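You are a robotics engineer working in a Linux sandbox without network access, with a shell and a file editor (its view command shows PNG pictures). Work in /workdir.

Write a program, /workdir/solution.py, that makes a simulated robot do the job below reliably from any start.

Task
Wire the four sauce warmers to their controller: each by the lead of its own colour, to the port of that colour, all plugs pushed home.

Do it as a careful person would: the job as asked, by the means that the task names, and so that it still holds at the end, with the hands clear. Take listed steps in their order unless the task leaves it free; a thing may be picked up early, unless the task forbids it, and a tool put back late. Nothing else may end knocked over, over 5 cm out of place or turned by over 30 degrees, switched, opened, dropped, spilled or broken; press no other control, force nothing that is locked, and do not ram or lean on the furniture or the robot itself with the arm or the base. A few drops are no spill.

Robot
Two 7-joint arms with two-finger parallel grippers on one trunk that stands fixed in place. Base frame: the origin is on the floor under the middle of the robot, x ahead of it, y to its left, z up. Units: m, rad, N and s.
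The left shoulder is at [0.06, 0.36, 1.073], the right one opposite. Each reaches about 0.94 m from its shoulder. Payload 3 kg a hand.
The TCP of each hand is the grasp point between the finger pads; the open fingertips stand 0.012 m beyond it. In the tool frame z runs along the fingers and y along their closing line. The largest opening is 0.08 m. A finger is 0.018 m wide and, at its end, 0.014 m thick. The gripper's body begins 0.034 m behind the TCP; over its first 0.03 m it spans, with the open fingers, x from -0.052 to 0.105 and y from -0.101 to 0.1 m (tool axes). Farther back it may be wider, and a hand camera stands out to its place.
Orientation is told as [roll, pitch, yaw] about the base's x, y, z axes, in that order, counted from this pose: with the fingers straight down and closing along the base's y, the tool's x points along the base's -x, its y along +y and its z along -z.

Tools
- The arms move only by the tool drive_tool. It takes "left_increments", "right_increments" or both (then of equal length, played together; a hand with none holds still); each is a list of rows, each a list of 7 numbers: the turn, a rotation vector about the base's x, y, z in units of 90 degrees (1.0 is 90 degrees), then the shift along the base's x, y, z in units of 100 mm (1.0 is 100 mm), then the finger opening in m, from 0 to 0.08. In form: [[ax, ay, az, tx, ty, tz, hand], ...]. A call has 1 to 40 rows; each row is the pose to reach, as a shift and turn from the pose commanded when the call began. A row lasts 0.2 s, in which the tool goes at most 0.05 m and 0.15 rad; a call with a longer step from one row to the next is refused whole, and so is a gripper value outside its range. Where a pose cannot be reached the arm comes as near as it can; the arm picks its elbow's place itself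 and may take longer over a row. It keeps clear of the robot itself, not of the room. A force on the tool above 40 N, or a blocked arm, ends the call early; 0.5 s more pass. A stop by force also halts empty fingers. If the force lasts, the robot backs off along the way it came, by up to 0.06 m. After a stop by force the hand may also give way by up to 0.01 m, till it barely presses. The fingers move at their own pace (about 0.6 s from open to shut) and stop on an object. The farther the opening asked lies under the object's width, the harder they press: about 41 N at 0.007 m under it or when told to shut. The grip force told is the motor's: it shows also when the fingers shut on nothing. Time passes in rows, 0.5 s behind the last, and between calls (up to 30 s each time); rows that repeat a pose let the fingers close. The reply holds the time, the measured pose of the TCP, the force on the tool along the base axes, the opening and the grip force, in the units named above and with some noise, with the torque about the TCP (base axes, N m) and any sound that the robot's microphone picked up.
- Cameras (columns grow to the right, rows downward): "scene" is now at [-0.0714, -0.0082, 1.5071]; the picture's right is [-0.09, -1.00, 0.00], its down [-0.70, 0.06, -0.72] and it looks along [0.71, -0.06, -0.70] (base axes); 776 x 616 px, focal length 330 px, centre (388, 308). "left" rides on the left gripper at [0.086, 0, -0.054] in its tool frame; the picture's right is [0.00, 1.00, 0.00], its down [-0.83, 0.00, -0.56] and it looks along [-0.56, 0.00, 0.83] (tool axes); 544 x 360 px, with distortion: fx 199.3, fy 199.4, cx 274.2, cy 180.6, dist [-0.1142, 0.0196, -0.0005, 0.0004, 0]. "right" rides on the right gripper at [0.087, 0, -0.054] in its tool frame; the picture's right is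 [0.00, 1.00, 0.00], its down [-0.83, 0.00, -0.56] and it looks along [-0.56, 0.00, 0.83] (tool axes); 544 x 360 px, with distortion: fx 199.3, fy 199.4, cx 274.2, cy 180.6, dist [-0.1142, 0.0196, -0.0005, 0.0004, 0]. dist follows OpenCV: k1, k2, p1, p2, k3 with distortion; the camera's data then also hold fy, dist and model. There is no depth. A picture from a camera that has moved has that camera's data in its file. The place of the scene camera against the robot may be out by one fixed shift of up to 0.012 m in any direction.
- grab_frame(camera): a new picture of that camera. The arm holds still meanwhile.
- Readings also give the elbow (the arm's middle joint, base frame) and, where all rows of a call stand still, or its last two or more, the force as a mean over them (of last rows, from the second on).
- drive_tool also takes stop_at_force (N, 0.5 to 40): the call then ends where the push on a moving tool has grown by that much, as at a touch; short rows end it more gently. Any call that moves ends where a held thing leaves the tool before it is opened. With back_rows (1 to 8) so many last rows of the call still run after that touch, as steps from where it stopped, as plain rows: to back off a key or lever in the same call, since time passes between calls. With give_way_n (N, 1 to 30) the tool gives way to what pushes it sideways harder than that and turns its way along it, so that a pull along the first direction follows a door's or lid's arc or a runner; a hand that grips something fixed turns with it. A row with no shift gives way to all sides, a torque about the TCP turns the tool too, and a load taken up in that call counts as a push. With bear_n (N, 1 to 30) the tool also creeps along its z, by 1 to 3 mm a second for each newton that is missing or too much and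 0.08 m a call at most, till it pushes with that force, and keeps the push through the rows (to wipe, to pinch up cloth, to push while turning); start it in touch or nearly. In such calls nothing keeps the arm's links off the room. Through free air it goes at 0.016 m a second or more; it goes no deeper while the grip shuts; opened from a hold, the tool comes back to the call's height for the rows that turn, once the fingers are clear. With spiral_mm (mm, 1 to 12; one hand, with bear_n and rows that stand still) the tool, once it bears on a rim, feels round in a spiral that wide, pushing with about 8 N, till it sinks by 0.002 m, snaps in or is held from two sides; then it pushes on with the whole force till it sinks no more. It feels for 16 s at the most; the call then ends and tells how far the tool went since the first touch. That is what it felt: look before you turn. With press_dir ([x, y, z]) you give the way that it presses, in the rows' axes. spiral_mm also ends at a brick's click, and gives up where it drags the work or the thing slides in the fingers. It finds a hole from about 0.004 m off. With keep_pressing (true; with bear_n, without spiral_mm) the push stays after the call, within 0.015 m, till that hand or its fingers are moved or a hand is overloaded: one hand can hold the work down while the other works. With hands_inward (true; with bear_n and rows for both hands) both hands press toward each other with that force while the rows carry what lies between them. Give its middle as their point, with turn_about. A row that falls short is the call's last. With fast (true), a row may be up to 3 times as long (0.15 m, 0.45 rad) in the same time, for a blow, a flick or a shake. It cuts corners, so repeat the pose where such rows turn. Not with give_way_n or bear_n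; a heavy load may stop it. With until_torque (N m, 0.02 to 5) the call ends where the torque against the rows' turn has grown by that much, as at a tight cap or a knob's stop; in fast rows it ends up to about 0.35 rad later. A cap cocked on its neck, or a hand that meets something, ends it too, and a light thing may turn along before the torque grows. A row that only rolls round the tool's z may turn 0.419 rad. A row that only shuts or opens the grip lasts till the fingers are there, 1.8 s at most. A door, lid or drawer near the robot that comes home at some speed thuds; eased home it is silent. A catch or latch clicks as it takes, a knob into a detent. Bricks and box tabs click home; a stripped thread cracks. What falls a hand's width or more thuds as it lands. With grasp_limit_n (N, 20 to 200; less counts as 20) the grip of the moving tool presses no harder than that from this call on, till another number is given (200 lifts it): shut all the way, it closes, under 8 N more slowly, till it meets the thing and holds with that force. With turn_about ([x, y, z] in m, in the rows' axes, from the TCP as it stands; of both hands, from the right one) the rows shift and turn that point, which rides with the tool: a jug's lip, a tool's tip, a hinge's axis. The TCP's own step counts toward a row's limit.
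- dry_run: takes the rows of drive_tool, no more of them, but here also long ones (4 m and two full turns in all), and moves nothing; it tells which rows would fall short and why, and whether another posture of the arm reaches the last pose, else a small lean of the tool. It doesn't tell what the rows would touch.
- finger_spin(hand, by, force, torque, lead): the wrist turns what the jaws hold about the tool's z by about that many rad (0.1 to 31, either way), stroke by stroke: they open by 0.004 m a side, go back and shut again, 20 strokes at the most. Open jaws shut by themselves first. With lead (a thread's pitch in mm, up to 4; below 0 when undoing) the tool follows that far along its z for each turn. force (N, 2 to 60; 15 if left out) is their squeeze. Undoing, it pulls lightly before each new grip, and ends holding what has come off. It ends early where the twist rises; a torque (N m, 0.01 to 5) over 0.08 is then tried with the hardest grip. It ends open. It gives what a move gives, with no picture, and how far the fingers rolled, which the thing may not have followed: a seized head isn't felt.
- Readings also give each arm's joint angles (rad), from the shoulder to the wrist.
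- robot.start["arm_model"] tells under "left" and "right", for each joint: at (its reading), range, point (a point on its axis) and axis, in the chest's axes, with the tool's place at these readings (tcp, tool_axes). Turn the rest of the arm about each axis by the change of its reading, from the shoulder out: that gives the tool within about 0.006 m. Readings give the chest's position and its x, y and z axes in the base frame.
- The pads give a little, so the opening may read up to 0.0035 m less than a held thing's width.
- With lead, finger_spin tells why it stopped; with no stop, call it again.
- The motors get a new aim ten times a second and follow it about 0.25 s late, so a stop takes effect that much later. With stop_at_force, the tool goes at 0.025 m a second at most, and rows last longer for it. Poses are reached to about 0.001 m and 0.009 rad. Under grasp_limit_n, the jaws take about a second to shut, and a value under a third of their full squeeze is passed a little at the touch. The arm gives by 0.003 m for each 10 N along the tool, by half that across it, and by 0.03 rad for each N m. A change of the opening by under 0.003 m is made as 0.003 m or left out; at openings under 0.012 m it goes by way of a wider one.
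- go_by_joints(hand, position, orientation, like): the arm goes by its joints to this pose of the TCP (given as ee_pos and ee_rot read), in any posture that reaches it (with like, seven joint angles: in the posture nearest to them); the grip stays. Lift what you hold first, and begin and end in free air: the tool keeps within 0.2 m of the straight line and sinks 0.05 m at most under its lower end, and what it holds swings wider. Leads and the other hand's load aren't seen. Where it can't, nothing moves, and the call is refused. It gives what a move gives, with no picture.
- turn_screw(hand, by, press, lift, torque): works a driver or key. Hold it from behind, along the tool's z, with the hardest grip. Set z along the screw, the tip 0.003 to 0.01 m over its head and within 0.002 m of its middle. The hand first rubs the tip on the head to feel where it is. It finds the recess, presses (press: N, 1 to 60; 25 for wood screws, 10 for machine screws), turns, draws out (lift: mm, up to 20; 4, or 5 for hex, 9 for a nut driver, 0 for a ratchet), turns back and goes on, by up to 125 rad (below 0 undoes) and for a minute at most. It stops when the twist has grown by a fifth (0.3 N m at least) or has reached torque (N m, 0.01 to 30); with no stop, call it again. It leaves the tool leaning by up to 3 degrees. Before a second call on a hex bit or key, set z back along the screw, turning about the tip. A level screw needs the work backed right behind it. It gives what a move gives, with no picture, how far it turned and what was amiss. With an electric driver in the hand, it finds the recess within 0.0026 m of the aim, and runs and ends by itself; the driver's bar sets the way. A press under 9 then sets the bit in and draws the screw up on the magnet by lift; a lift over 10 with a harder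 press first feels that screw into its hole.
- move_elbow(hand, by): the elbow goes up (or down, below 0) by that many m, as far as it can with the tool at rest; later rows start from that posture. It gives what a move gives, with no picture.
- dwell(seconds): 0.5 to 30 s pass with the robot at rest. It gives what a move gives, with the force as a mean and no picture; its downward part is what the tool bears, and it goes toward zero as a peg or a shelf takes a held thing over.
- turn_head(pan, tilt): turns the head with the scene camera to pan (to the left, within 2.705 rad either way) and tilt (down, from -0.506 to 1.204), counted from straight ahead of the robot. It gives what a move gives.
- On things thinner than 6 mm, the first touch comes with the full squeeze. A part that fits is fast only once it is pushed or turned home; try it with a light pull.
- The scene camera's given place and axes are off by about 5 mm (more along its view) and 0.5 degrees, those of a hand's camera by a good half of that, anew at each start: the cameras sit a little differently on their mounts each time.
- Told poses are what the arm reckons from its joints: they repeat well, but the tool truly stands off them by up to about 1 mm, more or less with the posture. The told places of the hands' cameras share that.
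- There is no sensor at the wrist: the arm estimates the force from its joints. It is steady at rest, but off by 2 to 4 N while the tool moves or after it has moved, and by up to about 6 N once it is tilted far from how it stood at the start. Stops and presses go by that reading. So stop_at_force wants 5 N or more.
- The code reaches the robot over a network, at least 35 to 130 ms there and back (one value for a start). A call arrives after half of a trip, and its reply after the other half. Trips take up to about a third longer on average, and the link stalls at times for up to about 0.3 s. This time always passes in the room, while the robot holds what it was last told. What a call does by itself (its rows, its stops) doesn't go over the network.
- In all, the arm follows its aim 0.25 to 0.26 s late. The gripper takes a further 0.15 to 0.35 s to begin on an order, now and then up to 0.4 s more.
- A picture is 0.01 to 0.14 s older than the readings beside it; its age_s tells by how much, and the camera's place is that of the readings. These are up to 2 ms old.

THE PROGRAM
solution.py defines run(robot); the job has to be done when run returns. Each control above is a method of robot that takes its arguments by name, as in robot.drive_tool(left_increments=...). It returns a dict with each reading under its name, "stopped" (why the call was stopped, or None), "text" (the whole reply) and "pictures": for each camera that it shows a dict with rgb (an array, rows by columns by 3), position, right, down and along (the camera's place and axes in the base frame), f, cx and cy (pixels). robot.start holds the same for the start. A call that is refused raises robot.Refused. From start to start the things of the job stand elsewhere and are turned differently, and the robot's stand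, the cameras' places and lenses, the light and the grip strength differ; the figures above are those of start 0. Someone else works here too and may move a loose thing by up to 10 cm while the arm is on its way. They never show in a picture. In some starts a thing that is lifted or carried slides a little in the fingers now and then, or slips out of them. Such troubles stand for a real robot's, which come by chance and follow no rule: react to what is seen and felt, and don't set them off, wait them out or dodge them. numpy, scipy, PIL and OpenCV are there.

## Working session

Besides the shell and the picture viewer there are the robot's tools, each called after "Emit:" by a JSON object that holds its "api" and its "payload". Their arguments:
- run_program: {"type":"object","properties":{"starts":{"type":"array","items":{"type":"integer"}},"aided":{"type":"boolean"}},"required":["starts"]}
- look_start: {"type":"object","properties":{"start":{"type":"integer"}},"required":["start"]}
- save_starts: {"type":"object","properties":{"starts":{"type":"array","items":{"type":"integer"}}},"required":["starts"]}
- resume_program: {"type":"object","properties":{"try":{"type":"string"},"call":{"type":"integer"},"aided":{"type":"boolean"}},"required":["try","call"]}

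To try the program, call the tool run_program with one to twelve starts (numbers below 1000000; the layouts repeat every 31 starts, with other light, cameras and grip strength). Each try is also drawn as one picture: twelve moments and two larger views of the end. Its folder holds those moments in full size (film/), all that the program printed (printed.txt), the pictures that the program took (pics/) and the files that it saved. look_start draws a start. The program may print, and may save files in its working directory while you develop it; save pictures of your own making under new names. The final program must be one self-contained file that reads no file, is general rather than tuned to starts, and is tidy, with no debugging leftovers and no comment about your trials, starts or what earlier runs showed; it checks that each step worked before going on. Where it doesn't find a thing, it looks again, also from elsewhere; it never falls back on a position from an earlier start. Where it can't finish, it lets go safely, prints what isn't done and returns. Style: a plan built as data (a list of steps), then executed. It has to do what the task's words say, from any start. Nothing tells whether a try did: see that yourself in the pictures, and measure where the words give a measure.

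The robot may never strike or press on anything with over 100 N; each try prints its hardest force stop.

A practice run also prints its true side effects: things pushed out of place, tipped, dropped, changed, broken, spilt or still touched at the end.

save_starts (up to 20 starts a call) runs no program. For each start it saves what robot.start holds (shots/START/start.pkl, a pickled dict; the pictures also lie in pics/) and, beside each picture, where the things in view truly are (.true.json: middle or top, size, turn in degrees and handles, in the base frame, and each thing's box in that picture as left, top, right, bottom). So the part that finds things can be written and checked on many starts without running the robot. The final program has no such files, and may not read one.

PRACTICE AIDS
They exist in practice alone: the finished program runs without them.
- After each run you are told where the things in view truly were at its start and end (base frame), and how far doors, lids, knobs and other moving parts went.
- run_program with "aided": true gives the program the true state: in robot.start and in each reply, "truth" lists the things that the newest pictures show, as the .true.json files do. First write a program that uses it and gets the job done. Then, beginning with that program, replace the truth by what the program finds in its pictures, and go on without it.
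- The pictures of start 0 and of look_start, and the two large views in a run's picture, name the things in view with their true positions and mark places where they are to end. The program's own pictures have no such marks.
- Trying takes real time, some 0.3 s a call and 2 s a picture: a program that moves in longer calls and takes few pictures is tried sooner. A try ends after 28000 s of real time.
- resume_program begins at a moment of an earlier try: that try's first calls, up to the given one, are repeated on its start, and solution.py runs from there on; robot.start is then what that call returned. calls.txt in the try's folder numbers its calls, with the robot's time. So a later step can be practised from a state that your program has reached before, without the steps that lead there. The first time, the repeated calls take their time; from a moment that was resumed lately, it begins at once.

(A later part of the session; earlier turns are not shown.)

```bash
cd /workdir; cat dev/p5_bench.py
```

```text
# ---------------------------------------------------------------- the table

@dataclass(frozen=True)
class Socket:
    box: str
    colour: str

    def __str__(self):
        return f"the {self.colour} port" if self.box == CONTROLLER else f"the {self.colour} warmer"

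    @property
    def partner(self):
        """The socket for the other end of the lead."""
        return Socket(self.colour if self.box == CONTROLLER else CONTROLLER, self.colour)


class Bench:
    """What is known of the things on the table, and where that leaves room for a hand."""

    def __init__(self):
        self.table_z = BENCH_HEIGHT
        self.edge = None            # two points on the table's near edge
        self.boxes = {}
        self.loose = []             # plugs that lie on the table
        self.filled = set()         # sockets with a plug in them
        self.felt_home = set()      # those of them where it was felt to go home
        self.home = set()           # those where it is seen to be home
        self.views = []             # the latest ones, with the boxes masked out

    def at_height(self, point, height):
        return np.array([point[0], point[1], self.table_z + height])

    def from_edge(self, point):
        """How far a point lies in from the table's near edge."""
        right, left = self.edge
        return point[0] - np.interp(point[1], [right[1], left[1]], [right[0], left[0]])

    def at_edge(self, y):
        return self.at_height((-self.from_edge((0.0, y)), y), 0.0)

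    def at_place(self, inward, left, height=0.0):
        """The point so far in from the table's edge, to the left of the controller and over the table."""
        return self.at_edge(self.boxes[CONTROLLER].origin[1] + left) + [inward, 0.0, height]

    def from_middle(self, point):
        """How far a point lies to the left of the controller."""
        return point[1] - self.boxes[CONTROLLER].origin[1]

    def from_boxes(self, points):
        return np.min([distance_from_box(box, points) for box in self.boxes.values()], axis=0)

    def plug_at(self, socket, gap=0.0):
        """A plug in line with a socket, a gap short of being home."""
        box = self.boxes[socket.box]
        origin = box.socket(socket.colour) - heading(box.yaw) * (PLUG_HALF_LENGTH + gap)
        return Plug(socket.colour, origin, box.yaw)

    def sockets_for(self, colour):
        """A lead's two sockets. The warmer comes first if the lead lies in front of it."""
        port, warmer = Socket(CONTROLLER, colour), Socket(colour, colour)
        ways = [abs(plug.origin[1] - self.boxes[colour].origin[1]) for plug in self.plugs_of(colour)]
        return (warmer, port) if ways and sum(ways) < 0.22 * len(ways) else (port, warmer)

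    def onward(self, socket):
        """The way along the table from a socket to its partner."""
        return np.array([0.0, np.sign(self.plug_at(socket.partner).origin[1] - self.plug_at(socket).origin[1]), 0.0])

    def plugs_of(self, colour):
        return [plug for plug in self.loose if plug.colour == colour and self.from_edge(plug.origin) > -0.005]

    def plugs_for(self, socket):
        """The loose plugs for a socket. The left plug suits the left socket; that leaves no loop in the lead."""
        plugs = self.plugs_of(socket.colour)
        left = leftward(sum(wrap(plug.yaw) for plug in plugs) / 2)
        return sorted(plugs, key=lambda plug: plug.origin @ left * self.onward(socket)[1])

    def trace(self, plug, length=0.6 * LEAD_LENGTH):
        return trace_lead(self.views, plug, length, self.table_z)

    def lead_middle(self, colour):
        """How far to the left of the controller a loose lead lies on the whole."""
        shifts = grid(np.arange(0.0, 0.22, 0.002), np.arange(-0.5, 0.5, 0.004), [LEAD_RADIUS])
        seen = seen_leads(self.views, [colour], self.at_place(0.0, 0.0) + shifts) ** 4
        return np.average(shifts[:, 1], weights=seen + 1e-9)

    def standing_on(self, colour):
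        """The warmer that a loose lead runs under, if any, and the most of the lead's length that may lie there."""
        plugs, places = self.plugs_of(colour), [(LEAD_LENGTH, None)]
        if all(len(self.trace(plug, LEAD_LENGTH)) * TRACE_STEP < 0.85 * LEAD_LENGTH for plug in plugs):
            for plug, name in itertools.product(plugs, COLOURS):
                points = skirt(self.boxes[name])
                points = points[seen_leads(self.views, [colour], points) > 0.6]
                places.append((np.linalg.norm(points - plug.origin, axis=1).min(initial=LEAD_LENGTH), self.boxes[name]))
        way, warmer = min(places, key=lambda place: place[0])
        return warmer, LEAD_LENGTH - 2 * way

    def apron(self, socket):
        """Points on the table under a plugged-in plug and the part of its lead that stands in the air."""
        plug = self.plug_at(socket)
        return self.at_height(plug.origin, PLUG_HALF_WIDTH) - np.outer(np.linspace(0, APRON, 9), heading(plug.yaw))

    def course(self, socket, plug):
        """Points along which the lead will roughly lie once this plug is in the socket."""
        apron = self.apron(socket)
        return np.vstack([apron, np.linspace(apron[-1], plug.origin - 0.18 * heading(plug.yaw), 25)])

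    def in_the_way(self, socket, plug, other):
        """Whether another plug would be covered or pushed off the table if this one went into the socket."""
        apron = self.apron(socket)
        if other.colour != plug.colour:
            return distance_from_plug(other, apron).min() < 0.015
        if self.from_edge(plug.origin) < min(EDGE_MARGIN, self.from_edge(other.origin)):
            return False
        return (distance_from_plug(other, self.course(socket, plug)).min() < 0.025
                or (apron[-1] - other.origin) @ heading(plug.yaw) > 0.06
                or self.from_edge(other.origin) < EDGE_MARGIN)

    def loose_count(self, colour):
        return 2 - sum(socket.colour == colour for socket in self.filled)

    def others(self, plug):
        return [other for other in self.loose
                if other.colour != plug.colour or np.linalg.norm(other.origin - plug.origin) > 0.012]

    # -------- taking in pictures

    def table_only(self, view):
        """The view without the boxes and the plugs that stick in them."""
        solids = [part for box in self.boxes.values() for part in box_outlines(box)]
        return view.without(solids + [plug_corners(self.plug_at(socket)) for socket in self.filled])

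    def update_box(self, name, views, area=None, tolerance=0.0):
        """Find a box again where it was, else in the area. Tells whether it was seen.

        A place that is known is kept unless the new one differs by more than the tolerance.
        """
        known = self.boxes.get(name)
        found = self.refit(known, views) if known else []
        if area and not found:
            neighbours = [box for other, box in self.boxes.items() if other != name]
            found = [box for box in find_boxes(views, name, area, self.table_z)
                     if all(distance_from_box(other, footprint(box)).min() > 0 for other in neighbours)]
        if found and not known:
            self.boxes[name] = found[0]
        elif found and np.linalg.norm(footprint(found[0])[:5] - footprint(known)[:5], axis=1).max() > tolerance:
            note('box', name, known, '->', found[0])
            self.boxes[name] = replace(found[0], colours=known.colours)
        return bool(found)

    def refit(self, box, views):
        """The box where it was, or pushed a little back, if the views show it there."""
        for back in (0.0, 0.007, 0.014):
            origin = self.at_height(box.origin + back * heading(box.yaw), SOCKET_HEIGHT)
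            fitted, agreeing = fit_box(views, replace(box, origin=origin), height_doubt=0.001)
            if agreeing > 0.5:
                return [fitted]
        return []

    def find_loose(self, views, colour, area):
        plugs = find_plugs(views, colour, area, self.table_z) if self.loose_count(colour) else []
        return [plug for plug in plugs if self.from_boxes(plug.origin) > 0.002][:self.loose_count(colour)]

    def update_plugs(self, views):
        """Find all loose plugs in front of the boxes."""
        self.views = [self.table_only(view) for view in views]
        middle = self.boxes[CONTROLLER].origin[1]
        area = (min(point[0] for point in self.edge) - 0.01, max(box.origin[0] for box in self.boxes.values()) + 0.03,
                middle - TABLE_END - 0.03, middle + TABLE_END + 0.03)
        self.loose = [plug for colour in COLOURS for plug in self.find_loose(self.views, colour, area)]

    def update_boxes_near(self, view, point):
        for name, box in list(self.boxes.items()):
            if distance_from_box(box, point) < 0.16:
                self.update_box(name, [view], tolerance=0.003)

    def update_near(self, view, point):
        """Take in a close view of the things round a point."""
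        self.update_boxes_near(view, point)
        view = self.table_only(view)
        self.views.append(view)
        self.loose = [plug for plug in self.loose if np.linalg.norm(plug.origin - point) > 0.085]
        for colour in COLOURS:
            for plug in self.find_loose([view], colour, around(point, 0.1)):
                self.loose = self.others(plug) + [plug]

    # -------- room and clutter

    def room(self, poses, opening, apart_from=None):
        """The least distance of the hand from the boxes and from the plugs that stick in them."""
        points = hand_at(poses, opening)
        gaps = [distance_from_box(box, points).min() for box in self.boxes.values()
                if min(np.linalg.norm(box.origin - pose.position) for pose in poses) < 0.35]
        gaps += [distance_from_plug(self.plug_at(socket, way), points + sag * UP).min()
                 for socket in self.filled - {apart_from} for way, sag in ((0.0, 0.0), (0.035, 0.008))]
        return min([points[:, :len(HAND_POINTS), 2].min() - self.table_z - 0.003, *gaps])

    def room_from_loose(self, poses, opening, plug):
        """The least distance of the hand from the loose plugs other than this one."""
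        points = hand_at(poses, opening).reshape(-1, 3)
        return min((distance_from_plug(other, points).min() for other in self.others(plug)), default=1.0)

    def covered(self, place, xs, ys, height, colours=tuple(COLOURS), views=None):
        """The share of a patch that leads cover. It is given in the frame of a plug or a spot."""
        points = carry(frame(turned("z", place.yaw), self.at_height(place.origin, height)), grid(xs, ys, [0.0]))
        return seen_leads(views or self.views, colours, points).mean()

    def finger_clutter(self, plug, grasp, views=None):
        """How far leads cover the table under the left and the right finger and on their way in."""
        spot = Plug(plug.colour, plug.origin + grasp.along * heading(plug.yaw), plug.yaw + grasp.turn)
        xs, ys = np.linspace(-0.01, 0.01, 9), np.linspace(0.008, grasp.opening / 2 + 0.015, 9)
        return [self.covered(spot, xs, side * ys, LEAD_RADIUS, views=views) for side in (1, -1)]

    # -------- choosing how to take hold

    def grasps_for(self, plug, penalties):
        """The ways of taking a plug that leave room for the hand, as (cost, grasp)."""
        views = [self.views[-1].without([plug_body(plug)])]
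        foreign = [colour for colour in COLOURS if colour != plug.colour]
        width = np.linspace(-0.005, 0.005, 5)
        options = []
        for along, turn in grid([0.0, -0.005, -0.01, 0.005, 0.01], GRASP_TURNS):
            beside = self.finger_clutter(plug, Grasp(along, turn), views)
            across = self.covered(plug, np.linspace(along - 0.01, PLUG_TIP, 15), width,
                                  2 * PLUG_HALF_WIDTH + LEAD_RADIUS, foreign, self.views[-1:])
            cost = 35 * abs(along) + 0.6 * (along > 0) + 25 * across
            options += [(cost + 10 * sum(beside), Grasp(along, turn)),
                        (cost + 0.2 + sum(beside) + 2 * min(beside), Grasp(along, turn, clearance=0.005))]
        for entry, turn in grid(GRASP_ENTRIES, [0.0, math.pi]):
            clutter = (sum(self.finger_clutter(plug, Grasp(entry, turn), views))
                       + self.covered(plug, entry + np.linspace(-0.01, 0.01, 9), width, LEAD_RADIUS, foreign, views))
            options.append((1.5 + 10 * abs(entry) + 6 * clutter, Grasp(0.0, turn, entry=entry)))
        options = [(cost + penalties[grasp.kind] + abs(math.sin(grasp.turn)) + grasp.backward * (0.3 if grasp.entry else 1)
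                    + (TILT - tilt) + 1.5 * abs(roll), replace(grasp, tilt=tilt, roll=roll))
                   for cost, grasp in options for tilt, roll in GRASP_LEANS]
        return self.with_room(plug, options)

    def with_room(self, plug, options):
        """The cheaper of these grasps that leave room for the hand; little room costs more."""
        kept, best = [], math.inf
        for cost, grasp in sorted(options, key=lambda option: option[0]):
            if cost > best + 1.5:
                break
            if grasp.reach > 0.0155:
                continue
            poses = [grasp.pose(plug), grasp.entry_pose(plug)] if grasp.entry else [grasp.pose(plug)]
            room = min(self.room(poses, grasp.opening), self.room_from_loose(poses, grasp.opening, plug) + 0.002)
            if room > 0.002:
                kept.append((cost + 150 * max(0.0, 0.006 - room), grasp))
                best = min(best, kept[-1][0])
        return kept

    def pinches_for(self, spots):
        """The ways of pinching a lead, best close behind its plug, as (cost, pose, index of the spot)."""
        options = []
        for index, spot in list(enumerate(spots))[3:-2:2]:
            if self.from_edge(spot.origin) > 0.012:
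                grasps = [Grasp(0.0, turn, 0.0, 0.0, -0.001) for turn in GRASP_TURNS]
                costs = [abs(math.sin(grasp.turn)) + 0.2 * abs(wrap(spot.yaw + grasp.turn)) + 0.03 * abs(index - 6)
                         + 15 * sum(self.finger_clutter(spot, grasp)) for grasp in grasps]
                lying = replace(spot, colour=None, origin=self.at_height(spot.origin, PLUG_HALF_WIDTH))
                options += [(cost, grasp.pose(lying), index) for cost, grasp in self.with_room(lying, zip(costs, grasps))]
        return options

    def rake_for(self, plug):
        """Where shut fingers come down behind a plug to draw it into the open."""
        box = min(self.boxes.values(), key=lambda box: distance_from_box(box, plug.origin))
        fingers, options = finger_points(0.0), []
        for turn, along, tilt, roll in grid([0.0, 0.25, -0.25, 0.5, -0.5], [-0.011, -0.02, 0.0],
                                            [TILT, 0.38], [0.0, 0.17, -0.17, 0.34, -0.34]):
            pose = Pose(plug.origin + along * heading(plug.yaw), box.yaw + turn, tilt, roll)
            pose = pose.shifted(0.01, up=self.table_z + 0.003 - carry(pose.place, fingers)[:, 2].min())
            while distance_from_plug(plug, carry(pose.place, fingers)).min() < 0.0025:
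                pose = pose.shifted(0.001)
            room = min(self.room([pose], 0.0), self.room_from_loose([pose], 0.0, plug) + 0.002)
            slant = abs(math.cos(plug.yaw - pose.yaw))
            cost = (0.4 * abs(turn) + 0.7 * slant + 15 * abs(along + 0.011) + 2 * (tilt - TILT) + abs(roll)
                    + 200 * max(0.0, 0.004 - room))
            options.append((cost, pose))
        return min(options, key=lambda option: option[0])[1]

    # -------- choosing where to go

    def exposure(self, plug, course=()):
        """How badly a plug would lie: near the edge, the boxes, other plugs, or leads that stand in the air."""
        leads = np.vstack([np.zeros((1, 3)), *course, *(self.apron(socket) for socket in self.filled)])
        track = plug.origin - np.outer([0.0, 0.04, 0.08], heading(plug.yaw))
        from_plugs = min((distance_from_plug(other, track).min() for other in self.loose), default=1.0)
        return (2 * max(0.0, 0.095 - self.from_edge(plug.origin)) + 2 * max(0.0, 0.07 - self.from_boxes(plug.origin))
                + 4 * max(0.0, 0.04 - from_plugs) + 8 * max(0.0, 0.035 - distance_from_plug(plug, leads).min()))

    def clutter(self, plug):
        """How far leads cover the table under and beside a place for a plug."""
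        xs = np.linspace(-0.024, 0.024, 13)
        return (self.covered(plug, xs, np.linspace(-0.008, 0.008, 5), LEAD_RADIUS)
                + self.covered(plug, xs, np.linspace(-0.03, 0.03, 16), LEAD_RADIUS))

    def free_places(self, plug, suits, course=()):
        """Places to move a plug to that suit the caller, the best first. Going pin first is best."""
        def effort(place):
            shift = (place.origin - plug.origin) * [1, 1, 0]
            return (0.6 * np.linalg.norm(shift) + max(0.0, -shift @ heading(plug.yaw))
                    + 0.03 * abs(wrap(place.yaw - plug.yaw)))

        def is_open(place):
            beside_the_boxes = abs(self.from_middle(place.origin)) > TABLE_END - 0.12
            return beside_the_boxes or place.origin[0] < self.boxes[CONTROLLER].origin[0] - 0.055

        corner = [max(point[0] for point in self.edge), self.boxes[CONTROLLER].origin[1]]
        places = [Plug(plug.colour, self.at_height(corner + spot[:2], PLUG_HALF_WIDTH), spot[2])
                  for spot in grid(np.arange(0.045, 0.23, 0.013), np.linspace(-0.66, 0.66, 89), np.linspace(-1.5, 1.5, 7))]
        places = (place for place in sorted(places, key=effort) if is_open(place) and suits(place))
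        costs = [(effort(place) + self.exposure(place, course), place) for place in itertools.islice(places, 2000)]
        likely = sorted(costs, key=lambda pair: pair[0])[:500]
        return [place for _, place in sorted(likely, key=lambda pair: pair[0] + self.clutter(pair[1]))]

    def tow_goals(self, pose, end, trailing, colour):
        """Poses to draw a pinched lead to, the best first. A length of it trails toward a point."""
        anchors = [self.plug_at(socket).origin for socket in self.filled if socket.colour == colour]
        goals = []
        for way, angle in grid([0.05, 0.08, 0.12, 0.16, 0.21], np.arange(24) * math.pi / 12):
            goal = replace(pose, position=pose.position + way * heading(angle))
            back = (end - goal.position) * [1, 1, 0]
            drawn = np.linalg.norm(back) - trailing
            plug = Plug(colour, self.at_height(end - drawn * back / np.linalg.norm(back), PLUG_HALF_WIDTH),
                        math.atan2(back[1], back[0]))
            if (self.from_edge(goal.position) > 0.02 and self.room(pose.steps_to(goal, 0.03), FINGER_GAP) > 0.002
                    and all(np.linalg.norm(goal.position - anchor) < LEAD_LENGTH - trailing - 0.02 for anchor in anchors)):
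                cost = self.exposure(plug) + self.clutter(plug) if drawn > 0.035 else 2 - 5 * drawn
                goals.append((cost + 0.3 * way, goal))
        return [goal for _, goal in sorted(goals, key=lambda goal: goal[0])]

    def way_under_edge(self, goal):
        """Poses that lead from above the table's edge to one below it; none if the hand would graze the top."""
        before = goal.shifted(-0.06)
        outside = replace(before, position=before.position - [self.from_edge(before.position) + 0.11, 0.0, -0.05])
        way = [replace(outside, tilt=TILT).at_height(self.table_z + 0.1), outside, before, goal]
        points = hand_at([pose for start, end in zip(way, way[1:]) for pose in start.steps_to(end, 0.02)], 0.06)
        points = points[np.abs(points[..., 2] - self.table_z + TOP_THICKNESS / 2) < TOP_THICKNESS / 2 + 0.015]
        return way if self.from_edge(points.T).max(initial=-1.0) < -0.01 else []

    def approach_for(self, socket, hold):
        """The best way in at a socket, as (room, roll about the plug, gap to come down at)."""
        options = []
        for roll, gap in grid(np.linspace(-0.6, 0.6, 13), [0.024, 0.016]):
            last, first = (hold.pose(self.plug_at(socket, way), roll) for way in (0.0, gap))
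            room = self.room([last, first, first.shifted(up=0.025), first.shifted(up=0.055)], 2 * PLUG_HALF_WIDTH, socket)
            options.append((abs(roll) - 10 * gap + 200 * max(0.0, 0.003 - room), room, roll, gap))
        return min(options)[1:]
```

```bash
cd /workdir; mkdir -p dev/v6a; cp dev/p*.py dev/v6a/; cat dev/notes.sh; ls runs | tail -30; dev/notes.sh 043_start28 'box|carry|slip|hover|probe|hold|seat' | sed -n 1,70p
```

```text
#!/bin/bash
# notes.sh run [regex-to-drop]
grep -v "^  #" /workdir/runs/$1/log.txt | grep -v "^   " | grep -Ev "^(box|carry|hover|hold|probe|slip|STEP (cal|surv|feel)|table${2:+|$2})" | sed -E 's/ 747\.[0-9]\]/]/g; s/ p-?[0-9]+\.[0-9]//g; s/\.[0-9] / /g; s/\.[0-9]\]/]/g; s/  +/ /g; s/\[ /[/g' | cut -c1-190
035_start1
035_start17
035_start22
035_start7
036_start16
036_start19
036_start21
036_start22
036_start23
036_start29
036_start30
036_start4
036_start5
037_start16
038_start19
039_start1
039_start17
039_start28
039_start4
039_start7
039_start9
040_start7
041_start7
042_start1
043_start1
043_start17
043_start28
043_start4
043_start7
043_start9
STEP set_aside yellow @23 p8
set aside left yellow[604 107 746] y296 yellow[644 126. 746] y294 @28 p10
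take yellow[604 107 746] y295 0.1120 left G(a0 u0.00 t0.30 r0.00 c1 e0) @32 p11
hoisted P[608. 312. 1439.] y-64 t0.30 r-0.01 [1 0 -3] @43 p12
put yellow[727. 579 746] y86 0.0000 0.0000 @50 p12
set aside left yellow[646 550 746] y103 yellow[726 577 746] y99 @61 p14
STEP set_aside red @61 p14
set aside right red[668 -68 746] y111 red[709 -51 746] y110 @61 p14
take red[669 -67 746] y112 0.3758 right G(a0 u0.00 t0.30 r-0.12 c1 e0) @65 p15
hoisted P[530. -289. 1439.] y112 t0.30 r0.00 [-1 -0 -0] @76 p16
put red[727. -679 746] y-86 0.0000 0.0000 @83 p16
set aside right red[621 -655 746] y251 red[720 -680 746] y273 @94 p18
STEP free_lead green @94 p18
pinned None -0.5100 @94 p18
STEP free_lead blue @94 p18
pinned [778 287 775] y12 0.2059 @94 p18
straighten [-0 -0 0 2 0 0 -0] [-0 -0 -0 2 -0. 0 -0] @95 p18
straighten [-0 -0 0 2 0 0 -0] [0 -0 -0 2 -0 0 -0] @99 p19
take blue[698 109 746] y253 0.8376 right G(a0 u0.22 t0.00 r0.12 c1 e0) @102 p19
tipped P[819. 297. 875.] y13 t0.25 r-0.00 [1 0. -1] @114 p20
TROUBLE the warmer doesn't lean on the fingers @118 p20
put blue[688. 98 746] y-86 0.0000 0.0000 @118 p20
pinned [776 271 775] y19 0.2143 @129 p22
straighten [0 -0 -0 2 -0 0 0] [-0 -0 -0 2 -0. 0 -0] @130 p22
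take blue[684 82 746] y256 0.5907 right G(a0 u0.22 t0.15 r0.12 c1 e0) @136 p23
tipped P[816. 285. 875.] y20 t0.25 r-0.00 [1 -0 -1. ] @148 p24
TROUBLE the warmer doesn't lean on the fingers @152 p24
put blue[675. 83 746] y-86 0.0000 0.0046 @152 p24
pinned [777 258 774] y26 0.2165 @163 p26
STEP wire green @163 p26
fetch the green warmer green[710 -184 746] y75 green[667 -173 746] y74 | way green[667 -173 746] y74 @166 p27
take green[667 -173 746] y74 0.5421 right G(a0 u0.00 t0.30 r-0.12 c1 e0) @167 p27
put green[662. -156 746] y57 0.0000 0.0000 @174 p28
fetch the green warmer green[710 -184 746] y75 green[661 -155 746] y60 | way @188 p31
take green[710 -184 746] y75 1.0105 right G(a0 u-0.22 t0.15 r-0.23 c1 e0) @189 p31
fetch the green port green[661 -156 746] y58 | way @228 p38
take green[661 -156 746] y58 0.4581 right G(a0 u0.00 t0.30 r-0.12 c1 e0) @229 p38
STEP wire blue @259 p42
straighten [0 -0 -0 2 -0 1. 0] [-0 -0 -0 2 -0. 0 -0] @265 p44
fetch the blue port blue[740 95 746] y254 blue[672 67 746] y255 | way blue[672 67 746] y255 @268 p45
take blue[673 67 746] y255 0.3217 left G(a0 u0.00 t0.30 r0.12 c1 e0) @271 p46
put blue[649. -19 746] y-86 0.0000 0.0000 @278 p47
haul stop [3 3 -3] 0.0121 @280 p47
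haul stop [3 1 -1] 0.0121 @281 p47
TROUBLE the left hand or its lead is caught @282 p47
put blue[662. 10 746] y-86 0.0000 0.0000 @282 p47
fetch the blue port blue[734 74 746] y250 blue[658. -5 746] y235 | way blue[658. -5 746] y235 @295 p50
straighten [-0 -0 0 2 0 0 -0] [0 -0 -0 2 -0 0 -0] @296 p50
take blue[657 -3 746] y235 0.0000 left G(a0 u0.00 t0.30 r0.00 c1 e0) @301 p51
put blue[649. -21 746] y-86 0.0000 0.0000 @308 p52
haul stop [2 3 -1] 0.0120 @310 p52
haul stop [3. 1 -2] 0.0120 @311 p52
TROUBLE the left hand or its lead is caught @312 p52
put blue[662. -21 746] y-86 0.0000 0.0000 @312 p52
fetch the blue port blue[733 72 746] y249 blue[662 -28 746] y257 | way @326 p55
take blue[733 72 746] y249 1.6150 left G(a0 u0.45 t0.30 r0.12 c1 e0) @330 p55
put blue[649. 53 746] y-86 0.0000 0.0150 @337 p56
haul stop [4 2 -2] 0.0120 @338 p56
fetch the blue port blue[662. -27 746] y255 blue[643 46 746] y268 | way blue[643 46 746] y268 @352 p59
take blue[644 44 746] y267 0.0000 left G(a0 u0.00 t0.30 r0.00 c1 e0) @356 p60
put blue[623. -6 746] y-86 0.0583 0.0013 @363 p61
haul stop [3 3 -2] 0.0122 @364 p61
fetch the blue port blue[658 -28 746] y274 blue[619 -10. 746] y284 | way blue[619 -10. 746] y284 @378 p64
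take blue[619 -10. 746] y284 0.0000 left G(a0 u0.00 t0.30 r0.00 c1 e0) @380 p64
put blue[636. -96 746] y-57 0.0281 0.0000 @387 p65
haul stop [4 1 -4] 0.0125 @388 p65
straighten [0 -0 -0 2 -0 1. 0] [0 -0 -0 2 -0 0 -0] @400 p67
fetch the blue port blue[645 -84 746] y299 blue[629 -104 746] y304 | way @403 p68
take blue[645 -84 746] y299 1.7200 right G(a-10 u-0.45 t0.30 r0.00 c5 e0) @404 p68
TROUBLE the blue plug isn't properly in the fingers @417 p71
```

```bash
cd /workdir; dev/notes.sh 039_start28 'box|carry|slip|hover|probe|hold|seat' | sed -n 1,40p; echo; dev/notes.sh 039_start17 'box|carry|slip|hover|probe|hold|seat' | sed -n 1,40p; cat dev/seq.py
```

```text
STEP set_aside yellow @23 p8
set aside left yellow[604 107 746] y295 yellow[644 125 746] y295 @28 p10
take yellow[604 107 746] y294 0.1056 left G(a0 u0.00 t0.30 r0.00 c1 e0) @32 p11
hoisted P[662. 308. 1340.] y-64 t0.30 r-0.00 [0 0 -1] @43 p12
put yellow[727. 579 746] y86 0.0000 0.0000 @50 p12
set aside left yellow[639. 544 746] y102 yellow[728 578 746] y96 @61 p14
STEP set_aside red @61 p14
set aside right red[709 -51 746] y111 red[668 -67 746] y111 @61 p14
take red[669 -67 746] y112 0.3762 right G(a0 u0.00 t0.30 r-0.12 c1 e0) @65 p15
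hoisted P[644. -271. 1339.] y113 t0.30 r-0.00 [-1. -0 -0] @76 p16
put red[727. -680 746] y-86 0.0000 0.0000 @83 p16
set aside right red[719 -680 746] y-87 red[612 -668 746] y-113 @94 p18
STEP free_lead green @94 p18
pinned None -0.5100 @94 p18
STEP free_lead blue @94 p18
pinned red 0.2460 @94 p18
straighten [-0 -0 0 2 0 0 -0] [-0 -0 -0 2 -0. 0 -0] @95 p18
straighten [-0 -0 0 2 0 0 -0] [0 -0 -0 2 -0 0 -0] @99 p19
take blue[699 109 746] y254 0.8393 right G(a0 u0.22 t0.00 r0.12 c1 e0) @102 p19
knob P[853. 305. 878.] y13 t0.21 r0.00 0.0194 @115 p20
lifted P[854. 303. 913.] y13 t0.20 r0.00 [0 -1. -22] @116 p20
set down P[855. 305. 884.] y12 t0.21 r0.00 [5 3 -9] 0.0194 @119 p20
put blue[649. -20 746] y-86 0.0000 0.0000 @122 p20
pinned None -0.5100 @133 p22

STEP set_aside yellow @23 p8
set aside left yellow[654. 106 746] y272 yellow[698 107 746] y271 @28 p10
take yellow[654 105 746] y272 0.7481 left G(a0 u0.00 t0.15 r0.23 c1 e0) @32 p11
hoisted P[609. 306. 1339.] y-87 t0.15 r-0.00 [0 -0 -1. ] @43 p12
put yellow[675. 579 746] y86 0.0000 0.0000 @50 p12
set aside left yellow[584 569 746] y101 yellow[675 580 746] y99 @60 p14
STEP set_aside red @60 p14
set aside right red[535 -75 746] y93 red[579 -72 746] y95 @60 p14
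take red[536 -74 746] y94 0.1582 right G(a0 u0.00 t0.30 r0.00 c1 e0) @64 p15
hoisted P[610. -275. 1340.] y93 t0.30 r0.00 [0 0 -0] @75 p16
put red[675. -680 746] y-86 0.0000 0.0000 @82 p16
set aside right red[576 -657 746] y253 red[676. -685 746] y259 @97 p20
STEP free_lead green @97 p20
pinned None -0.5100 @97 p20
STEP free_lead blue @97 p20
pinned yellow 0.2940 @97 p20
take blue[666 -37 746] y242 0.6150 right G(a0 u0.45 t0.30 r0.12 c1 e0) @101 p21
knob P[802. 134. 878.] y7 t0.20 r0.00 0.0195 @114 p22
lifted P[802. 134. 912.] y7 t0.20 r0.00 [-0 0. -21] @115 p22
set down P[803. 134. 884.] y6 t0.22 r0.00 [5 -2 -6] 0.0194 @118 p22
TROUBLE the left arm fell short @120 p22
put blue[610. -410 746] y-86 0.0000 0.0000 @120 p22
pinned None -0.5100 @130 p24
# python3 seq.py rundir [first last N] : top views of each survey
from t_common import *
import re,os
W=.72
def tops(run,lo=0,hi=9999,N=12,res=.0027):
    fs=[f for f in sorted(glob.glob('/workdir/runs/'+run+'/p[0-9]*.pkl')) if lo<=int(re.findall(r'/p(\d+)',f)[0])<=hi]
    X,Y=np.meshgrid(np.arange(.88,.44,-res),np.arange(W,-W,-res),indexing='ij'); P=np.dstack([X,Y,0*X+.744])
    cur={}; out=[]; lab=[]; last=None
    for f in fs:
        d=rd(f); h=d['cam']
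        if h=='scene': continue
        pos=d[h+'_ee_pos']
        if abs(pos[2]-.98)>.015 or abs(d[h+'_ee_rot'][1])>.1 or abs(pos[1])>.25: continue
        v=View.__new__(View); v.picture=d['pictures'][h]; v.camera=picture_frame(v.picture)
        uv=v.project(P).astype(np.float32); cur[h]=cv2.remap(v.picture['rgb'],uv[...,0],uv[...,1],cv2.INTER_CUBIC)
        if len(cur)==2:
            im=np.where((Y>0)[...,None],cur['left'],cur['right']); cur={}
            small=cv2.GaussianBlur(im[50:200].astype(np.float32),(0,0),1.5); small=small[...,0]-small[...,2]+abs(small[...,0]-small[...,1])
            if last is None or np.mean(abs(small-last)>25)>.004: out.append((255*(im/255.)**.8).astype(np.uint8)); lab.append(run[4:]+' '+os.path.basename(f)[:4]); last=small
            if len(out)>=N: break
    return out,lab
if __name__=='__main__':
    O=[];L=[]
    for a in sys.argv[1:]:
        p=a.split(':'); o,l=tops(p[0],*map(int,p[1:])); O+=o; L+=l
    mont(O,3,'/workdir/dev/a.png',L)
```

```bash
cd /workdir; cat dev/e_tmp.py; grep -n "" runs/041_start7/log.txt | tail -32 | cut -c1-220; grep -n -B8 -A3 "would meet" runs/043_start17/log.txt | cut -c1-260 | head -40
```

```text
def _run(spy):
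    def pic(tag): spy.tag = tag; spy.grab_frame(camera='scene')
    def mv(rows, **k): spy.drive_tool(left_increments=[[*r, 0.0] for r in rows], **k)
    pic('hang0')
    mv([[0,0,0,0,s*0.5,0] for s in (1,-1,1,-1,1,-1,0,0)], fast=True); pic('hang1')
    mv([[0,0,0,s*0.5,0,0] for s in (1,-1,1,-1,1,-1,0,0)], fast=True); pic('hang2')
    mv([[0,0,0,0,0,0.2*k] for k in range(1,6)]); pic('hang3')
    mv([[0,0,0,0,s*0.5,0] for s in (1,-1,1,-1,1,-1,0,0)], fast=True); pic('hang4')
    mv([[0,0,0,s*0.5,0,0] for s in (1,-1,1,-1,1,-1,0,0)], fast=True); pic('hang5')
1:  #1 [298.8 4s] l6 [0.7866, 0.3906, 0.8788] [0.003, -0.143, 0.061] F [-10.4, -3.4, 3.6] op 0.0194   
2:  #2 pic 1 scene
3:T ('back', 0.05) [([0.774, 0.39, 0.81], -85.0)] [0.7866, 0.3906, 0.8788] [-10.4, -3.4, 3.6] [-0.18, 0.12, 0.01] 0.0194 None
4:  #3 [300.8 3s] l6 [0.7932, 0.3912, 0.8808] [0.001, -0.096, 0.059] F [-10.5, -3.8, 1.4] op 0.0194   
5:  #4 pic 2 scene
6:T ('back', 0.1) [([0.778, 0.39, 0.813], -85.0)] [0.7932, 0.3912, 0.8808] [-10.5, -3.8, 1.4] [-0.13, 0.06, -0.05] 0.0194 None
7:  #5 [302.6 2s] l6 [0.8014, 0.3918, 0.8825] [0.0, -0.04, 0.061] F [-10.6, -5.5, 5.6] op 0.0194   
8:  #6 pic 3 scene
9:T ('back', 0.15) [([0.782, 0.39, 0.816], -85.0)] [0.8014, 0.3918, 0.8825] [-10.6, -5.5, 5.6] [-0.21, -0.13, -0.11] 0.0194 None
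10:  #7 [304.6 2s] l6 [0.7904, 0.3909, 0.8797] [0.003, -0.113, 0.059] F [-6.2, -4.0, 1.3] op 0.0194   
11:  #8 pic 4 scene
12:T ('back', 0.075) [([0.776, 0.39, 0.811], -85.0)] [0.7904, 0.3909, 0.8797] [-6.2, -4.0, 1.3] [0.23, 0.49, 0.13] 0.0194 None
13:  #9 [306.5 4s] l6 [0.7821, 0.3905, 0.8772] [0.002, -0.192, 0.063] F [0.1, -3.1, 1.8] op 0.0194   
14:  #10 pic 5 scene
15:T ('back', 0.0) [([0.772, 0.39, 0.808], -85.0)] [0.7821, 0.3905, 0.8772] [0.1, -3.1, 1.8] [0.19, 0.25, 0.21] 0.0194 None
16:  #11 [308.4 4s] l6 [0.7815, 0.3946, 0.8784] [-0.044, -0.199, 0.07] F [0.9, -8.7, 1.1] op 0.0194   
17:  #12 pic 6 scene
18:T ('left', 0.05) [([0.772, 0.391, 0.81], -85.0)] [0.7815, 0.3946, 0.8784] [0.9, -8.7, 1.1] [0.25, 0.1, -0.04] 0.0194 None
19:  #13 [310.4 4s] l6 [0.7811, 0.401, 0.8806] [-0.094, -0.195, 0.077] F [-1.1, -7.5, 0.8] op 0.0194   
20:  #14 pic 7 scene
21:T ('left', 0.1) [([0.772, 0.395, 0.812], -85.0)] [0.7811, 0.401, 0.8806] [-1.1, -7.5, 0.8] [-0.04, 0.12, -0.07] 0.0194 None
22:  #15 [312.3 4s] l6 [0.7804, 0.4082, 0.8825] [-0.147, -0.194, 0.087] F [-1.4, -10.0, 2.2] op 0.0194   
23:  #16 pic 8 scene
24:T ('left', 0.15) [([0.771, 0.398, 0.814], -85.0)] [0.7804, 0.4082, 0.8825] [-1.4, -10.0, 2.2] [0.18, 0.12, -0.13] 0.0194 None
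25:  #17 [314.2 5s] l6 [0.7812, 0.3979, 0.8796] [-0.073, -0.192, 0.075] F [0.2, -7.1, 0.0] op 0.0194   
26:  #18 pic 9 scene
27:T ('left', 0.075) [([0.772, 0.393, 0.811], -85.0)] [0.7812, 0.3979, 0.8796] [0.2, -7.1, 0.0] [-0.07, 0.33, 0.07] 0.0194 None
28:  #19 [316.4 5s] l6 [0.7824, 0.3907, 0.8774] [-0.002, -0.195, 0.065] F [0.6, -0.6, 1.4] op 0.0194   
29:  #20 pic 10 scene
30:T ('left', 0.0) [([0.772, 0.39, 0.808], -85.0)] [0.7824, 0.3907, 0.8774] [0.6, -0.6, 1.4] [-0.39, 0.4, -0.17] 0.0194 None
134-  #105 pic 22 right
135-hover blue[667.7 -36.9 748.2] y243 p-0.3 0.7606 @105 p22
136-      err [0.7 0.1 2.2]
137-  #106 [274.9 1s] r2 [0.666, -0.0336, 0.7838] [0.126, -0.297, -1.625] F [-0.6, 0.6, 0.8] op 0.0326   
138-  #107 [276.9 1s] r7 [0.6664, -0.0331, 0.7587] [0.126, -0.298, -1.617] F [0.0, 0.0, 2.4] op 0.0326 {'stop_at_force': 8.0}  
139-  #108 [278.3 2s] r2 [0.6664, -0.0328, 0.759] [0.125, -0.296, -1.618] F [1.3, 1.5, 2.8] op 0.012   
140-hold [  4.1  -0.  -12.4] 0.0120 @108 p22
141-  #109 [280.4 6s] r3 [0.6667, -0.0319, 0.7983] [0.125, -0.296, -1.618] F [2.7, 4.8, -2.4] op 0.012 {'stop_at_force': 10.0}  
142:  #110 [283.7 7s] l11 [0.6795, 0.1897, 0.9318] [0.002, -0.32, 0.085] F [0.6, -0.2, 1.6] op 0.0   ['left hand out of reach, approached as far as the arm can: row 9 (row 9: the arm would meet the other arm; short by 0.011 m and 0.017 rad)']
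143-TROUBLE the left arm fell short @110 p22
144-put blue[649.  -35.3 746.7] y-86 p0.0 0.0000 0.0000 @110 p22
145-carry 0.0980 0.0000 @110 p22
146-  #111 [288.0 7s] r2 [0.666, -0.032, 0.8371] [0.126, -0.298, -1.618] F [2.0, 4.1, -4.3] op 0.012 {'stop_at_force': 10.0}  
147-  #112 [289.3 3s] r2 [0.6496, -0.031, 0.839] [0.0, -0.304, -1.506] F [6.1, 4.8, -3.2] op 0.012 {'stop_at_force': 10.0}  
148:  #113 [292.5 8s] r20 [0.6489, -0.0327, 0.7929] [-0.005, -0.302, -1.499] F [0.3, 1.0, 2.0] op 0.012 {'stop_at_force': 6.0}  ['right hand out of reach, approached as far as the arm can: row 13 (row 13: the arm would meet the other arm; short by 0.005 m and 
149:  #114 [293.3 1s] r10 [0.6489, -0.0327, 0.793] [-0.005, -0.302, -1.499] F [0.4, 0.8, 2.1] op 0.012 {'stop_at_force': 6.0}  ['right hand out of reach, approached as far as the arm can: row 1 (row 1: the arm would meet the other arm; short by 0.004 m and 0.0
150-  #115 [294.6 2s] r2 [0.6489, -0.0327, 0.793] [-0.005, -0.302, -1.499] F [0.5, 1.1, 2.2] op 0.022   
151-  #116 [296.0 1s] r4 [0.6483, -0.0322, 0.8227] [-0.005, -0.302, -1.499] F [-0.2, 0.6, -1.6] op 0.022   
152-  #117 [297.5 1s] r4 [0.648, -0.0325, 0.9102] [-0.005, -0.302, -1.499] F [0.0, 1.0, 0.8] op 0.022   
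--
169-      err [ 0.4  0.2 -1.6]
170-  #130 [322.8 1s] r2 [0.6392, -0.0531, 0.7804] [0.007, -0.3, -1.916] F [-0.1, 1.4, 1.3] op 0.0222   
171-  #131 [324.8 1s] r7 [0.6388, -0.0526, 0.7553] [-0.002, -0.302, -1.914] F [1.5, 0.2, 2.0] op 0.0222 {'stop_at_force': 8.0}  
172-  #132 [326.1 2s] r2 [0.6389, -0.0529, 0.7553] [-0.004, -0.297, -1.913] F [0.2, -0.3, 2.2] op 0.0122   
173-hold [ 2.9  0.  -8.6] 0.0122 @132 p26
174-  #133 [328.6 7s] r3 [0.6393, -0.0498, 0.7935] [-0.002, -0.297, -1.913] F [3.0, 5.7, -1.9] op 0.0122 {'stop_at_force': 10.0} stopped in row 3 (right hand): the force on the tool changed by as much as was asked; the commanded pose now lies on the row's line
175-haul stop [ 3.   5.7 -1.9] 0.0122 @133 p26
176-  #134 [329.4 2s] r1 [0.6391, -0.0539, 0.7949] [-0.002, -0.295, -1.913] F [5.7, 8.4, -1.8] op 0.0122 {'stop_at_force': 10.0}  
177:  #135 [333.2 9s] l11 [0.7019, 0.1598, 0.9238] [0.0, -0.349, 0.159] F [-0.1, 0.4, 1.4] op 0.0   ['left hand out of reach, approached as far as the arm can: row 10 (row 10: the arm would meet the other arm; short by 0.015 m and 0.017 rad)']
178-TROUBLE the left arm fell short @135 p26
179-put blue[636.  -65.3 746.7] y-86 p0.0 0.0000 0.0000 @135 p26
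180-carry 0.0980 0.0000 @135 p26
```

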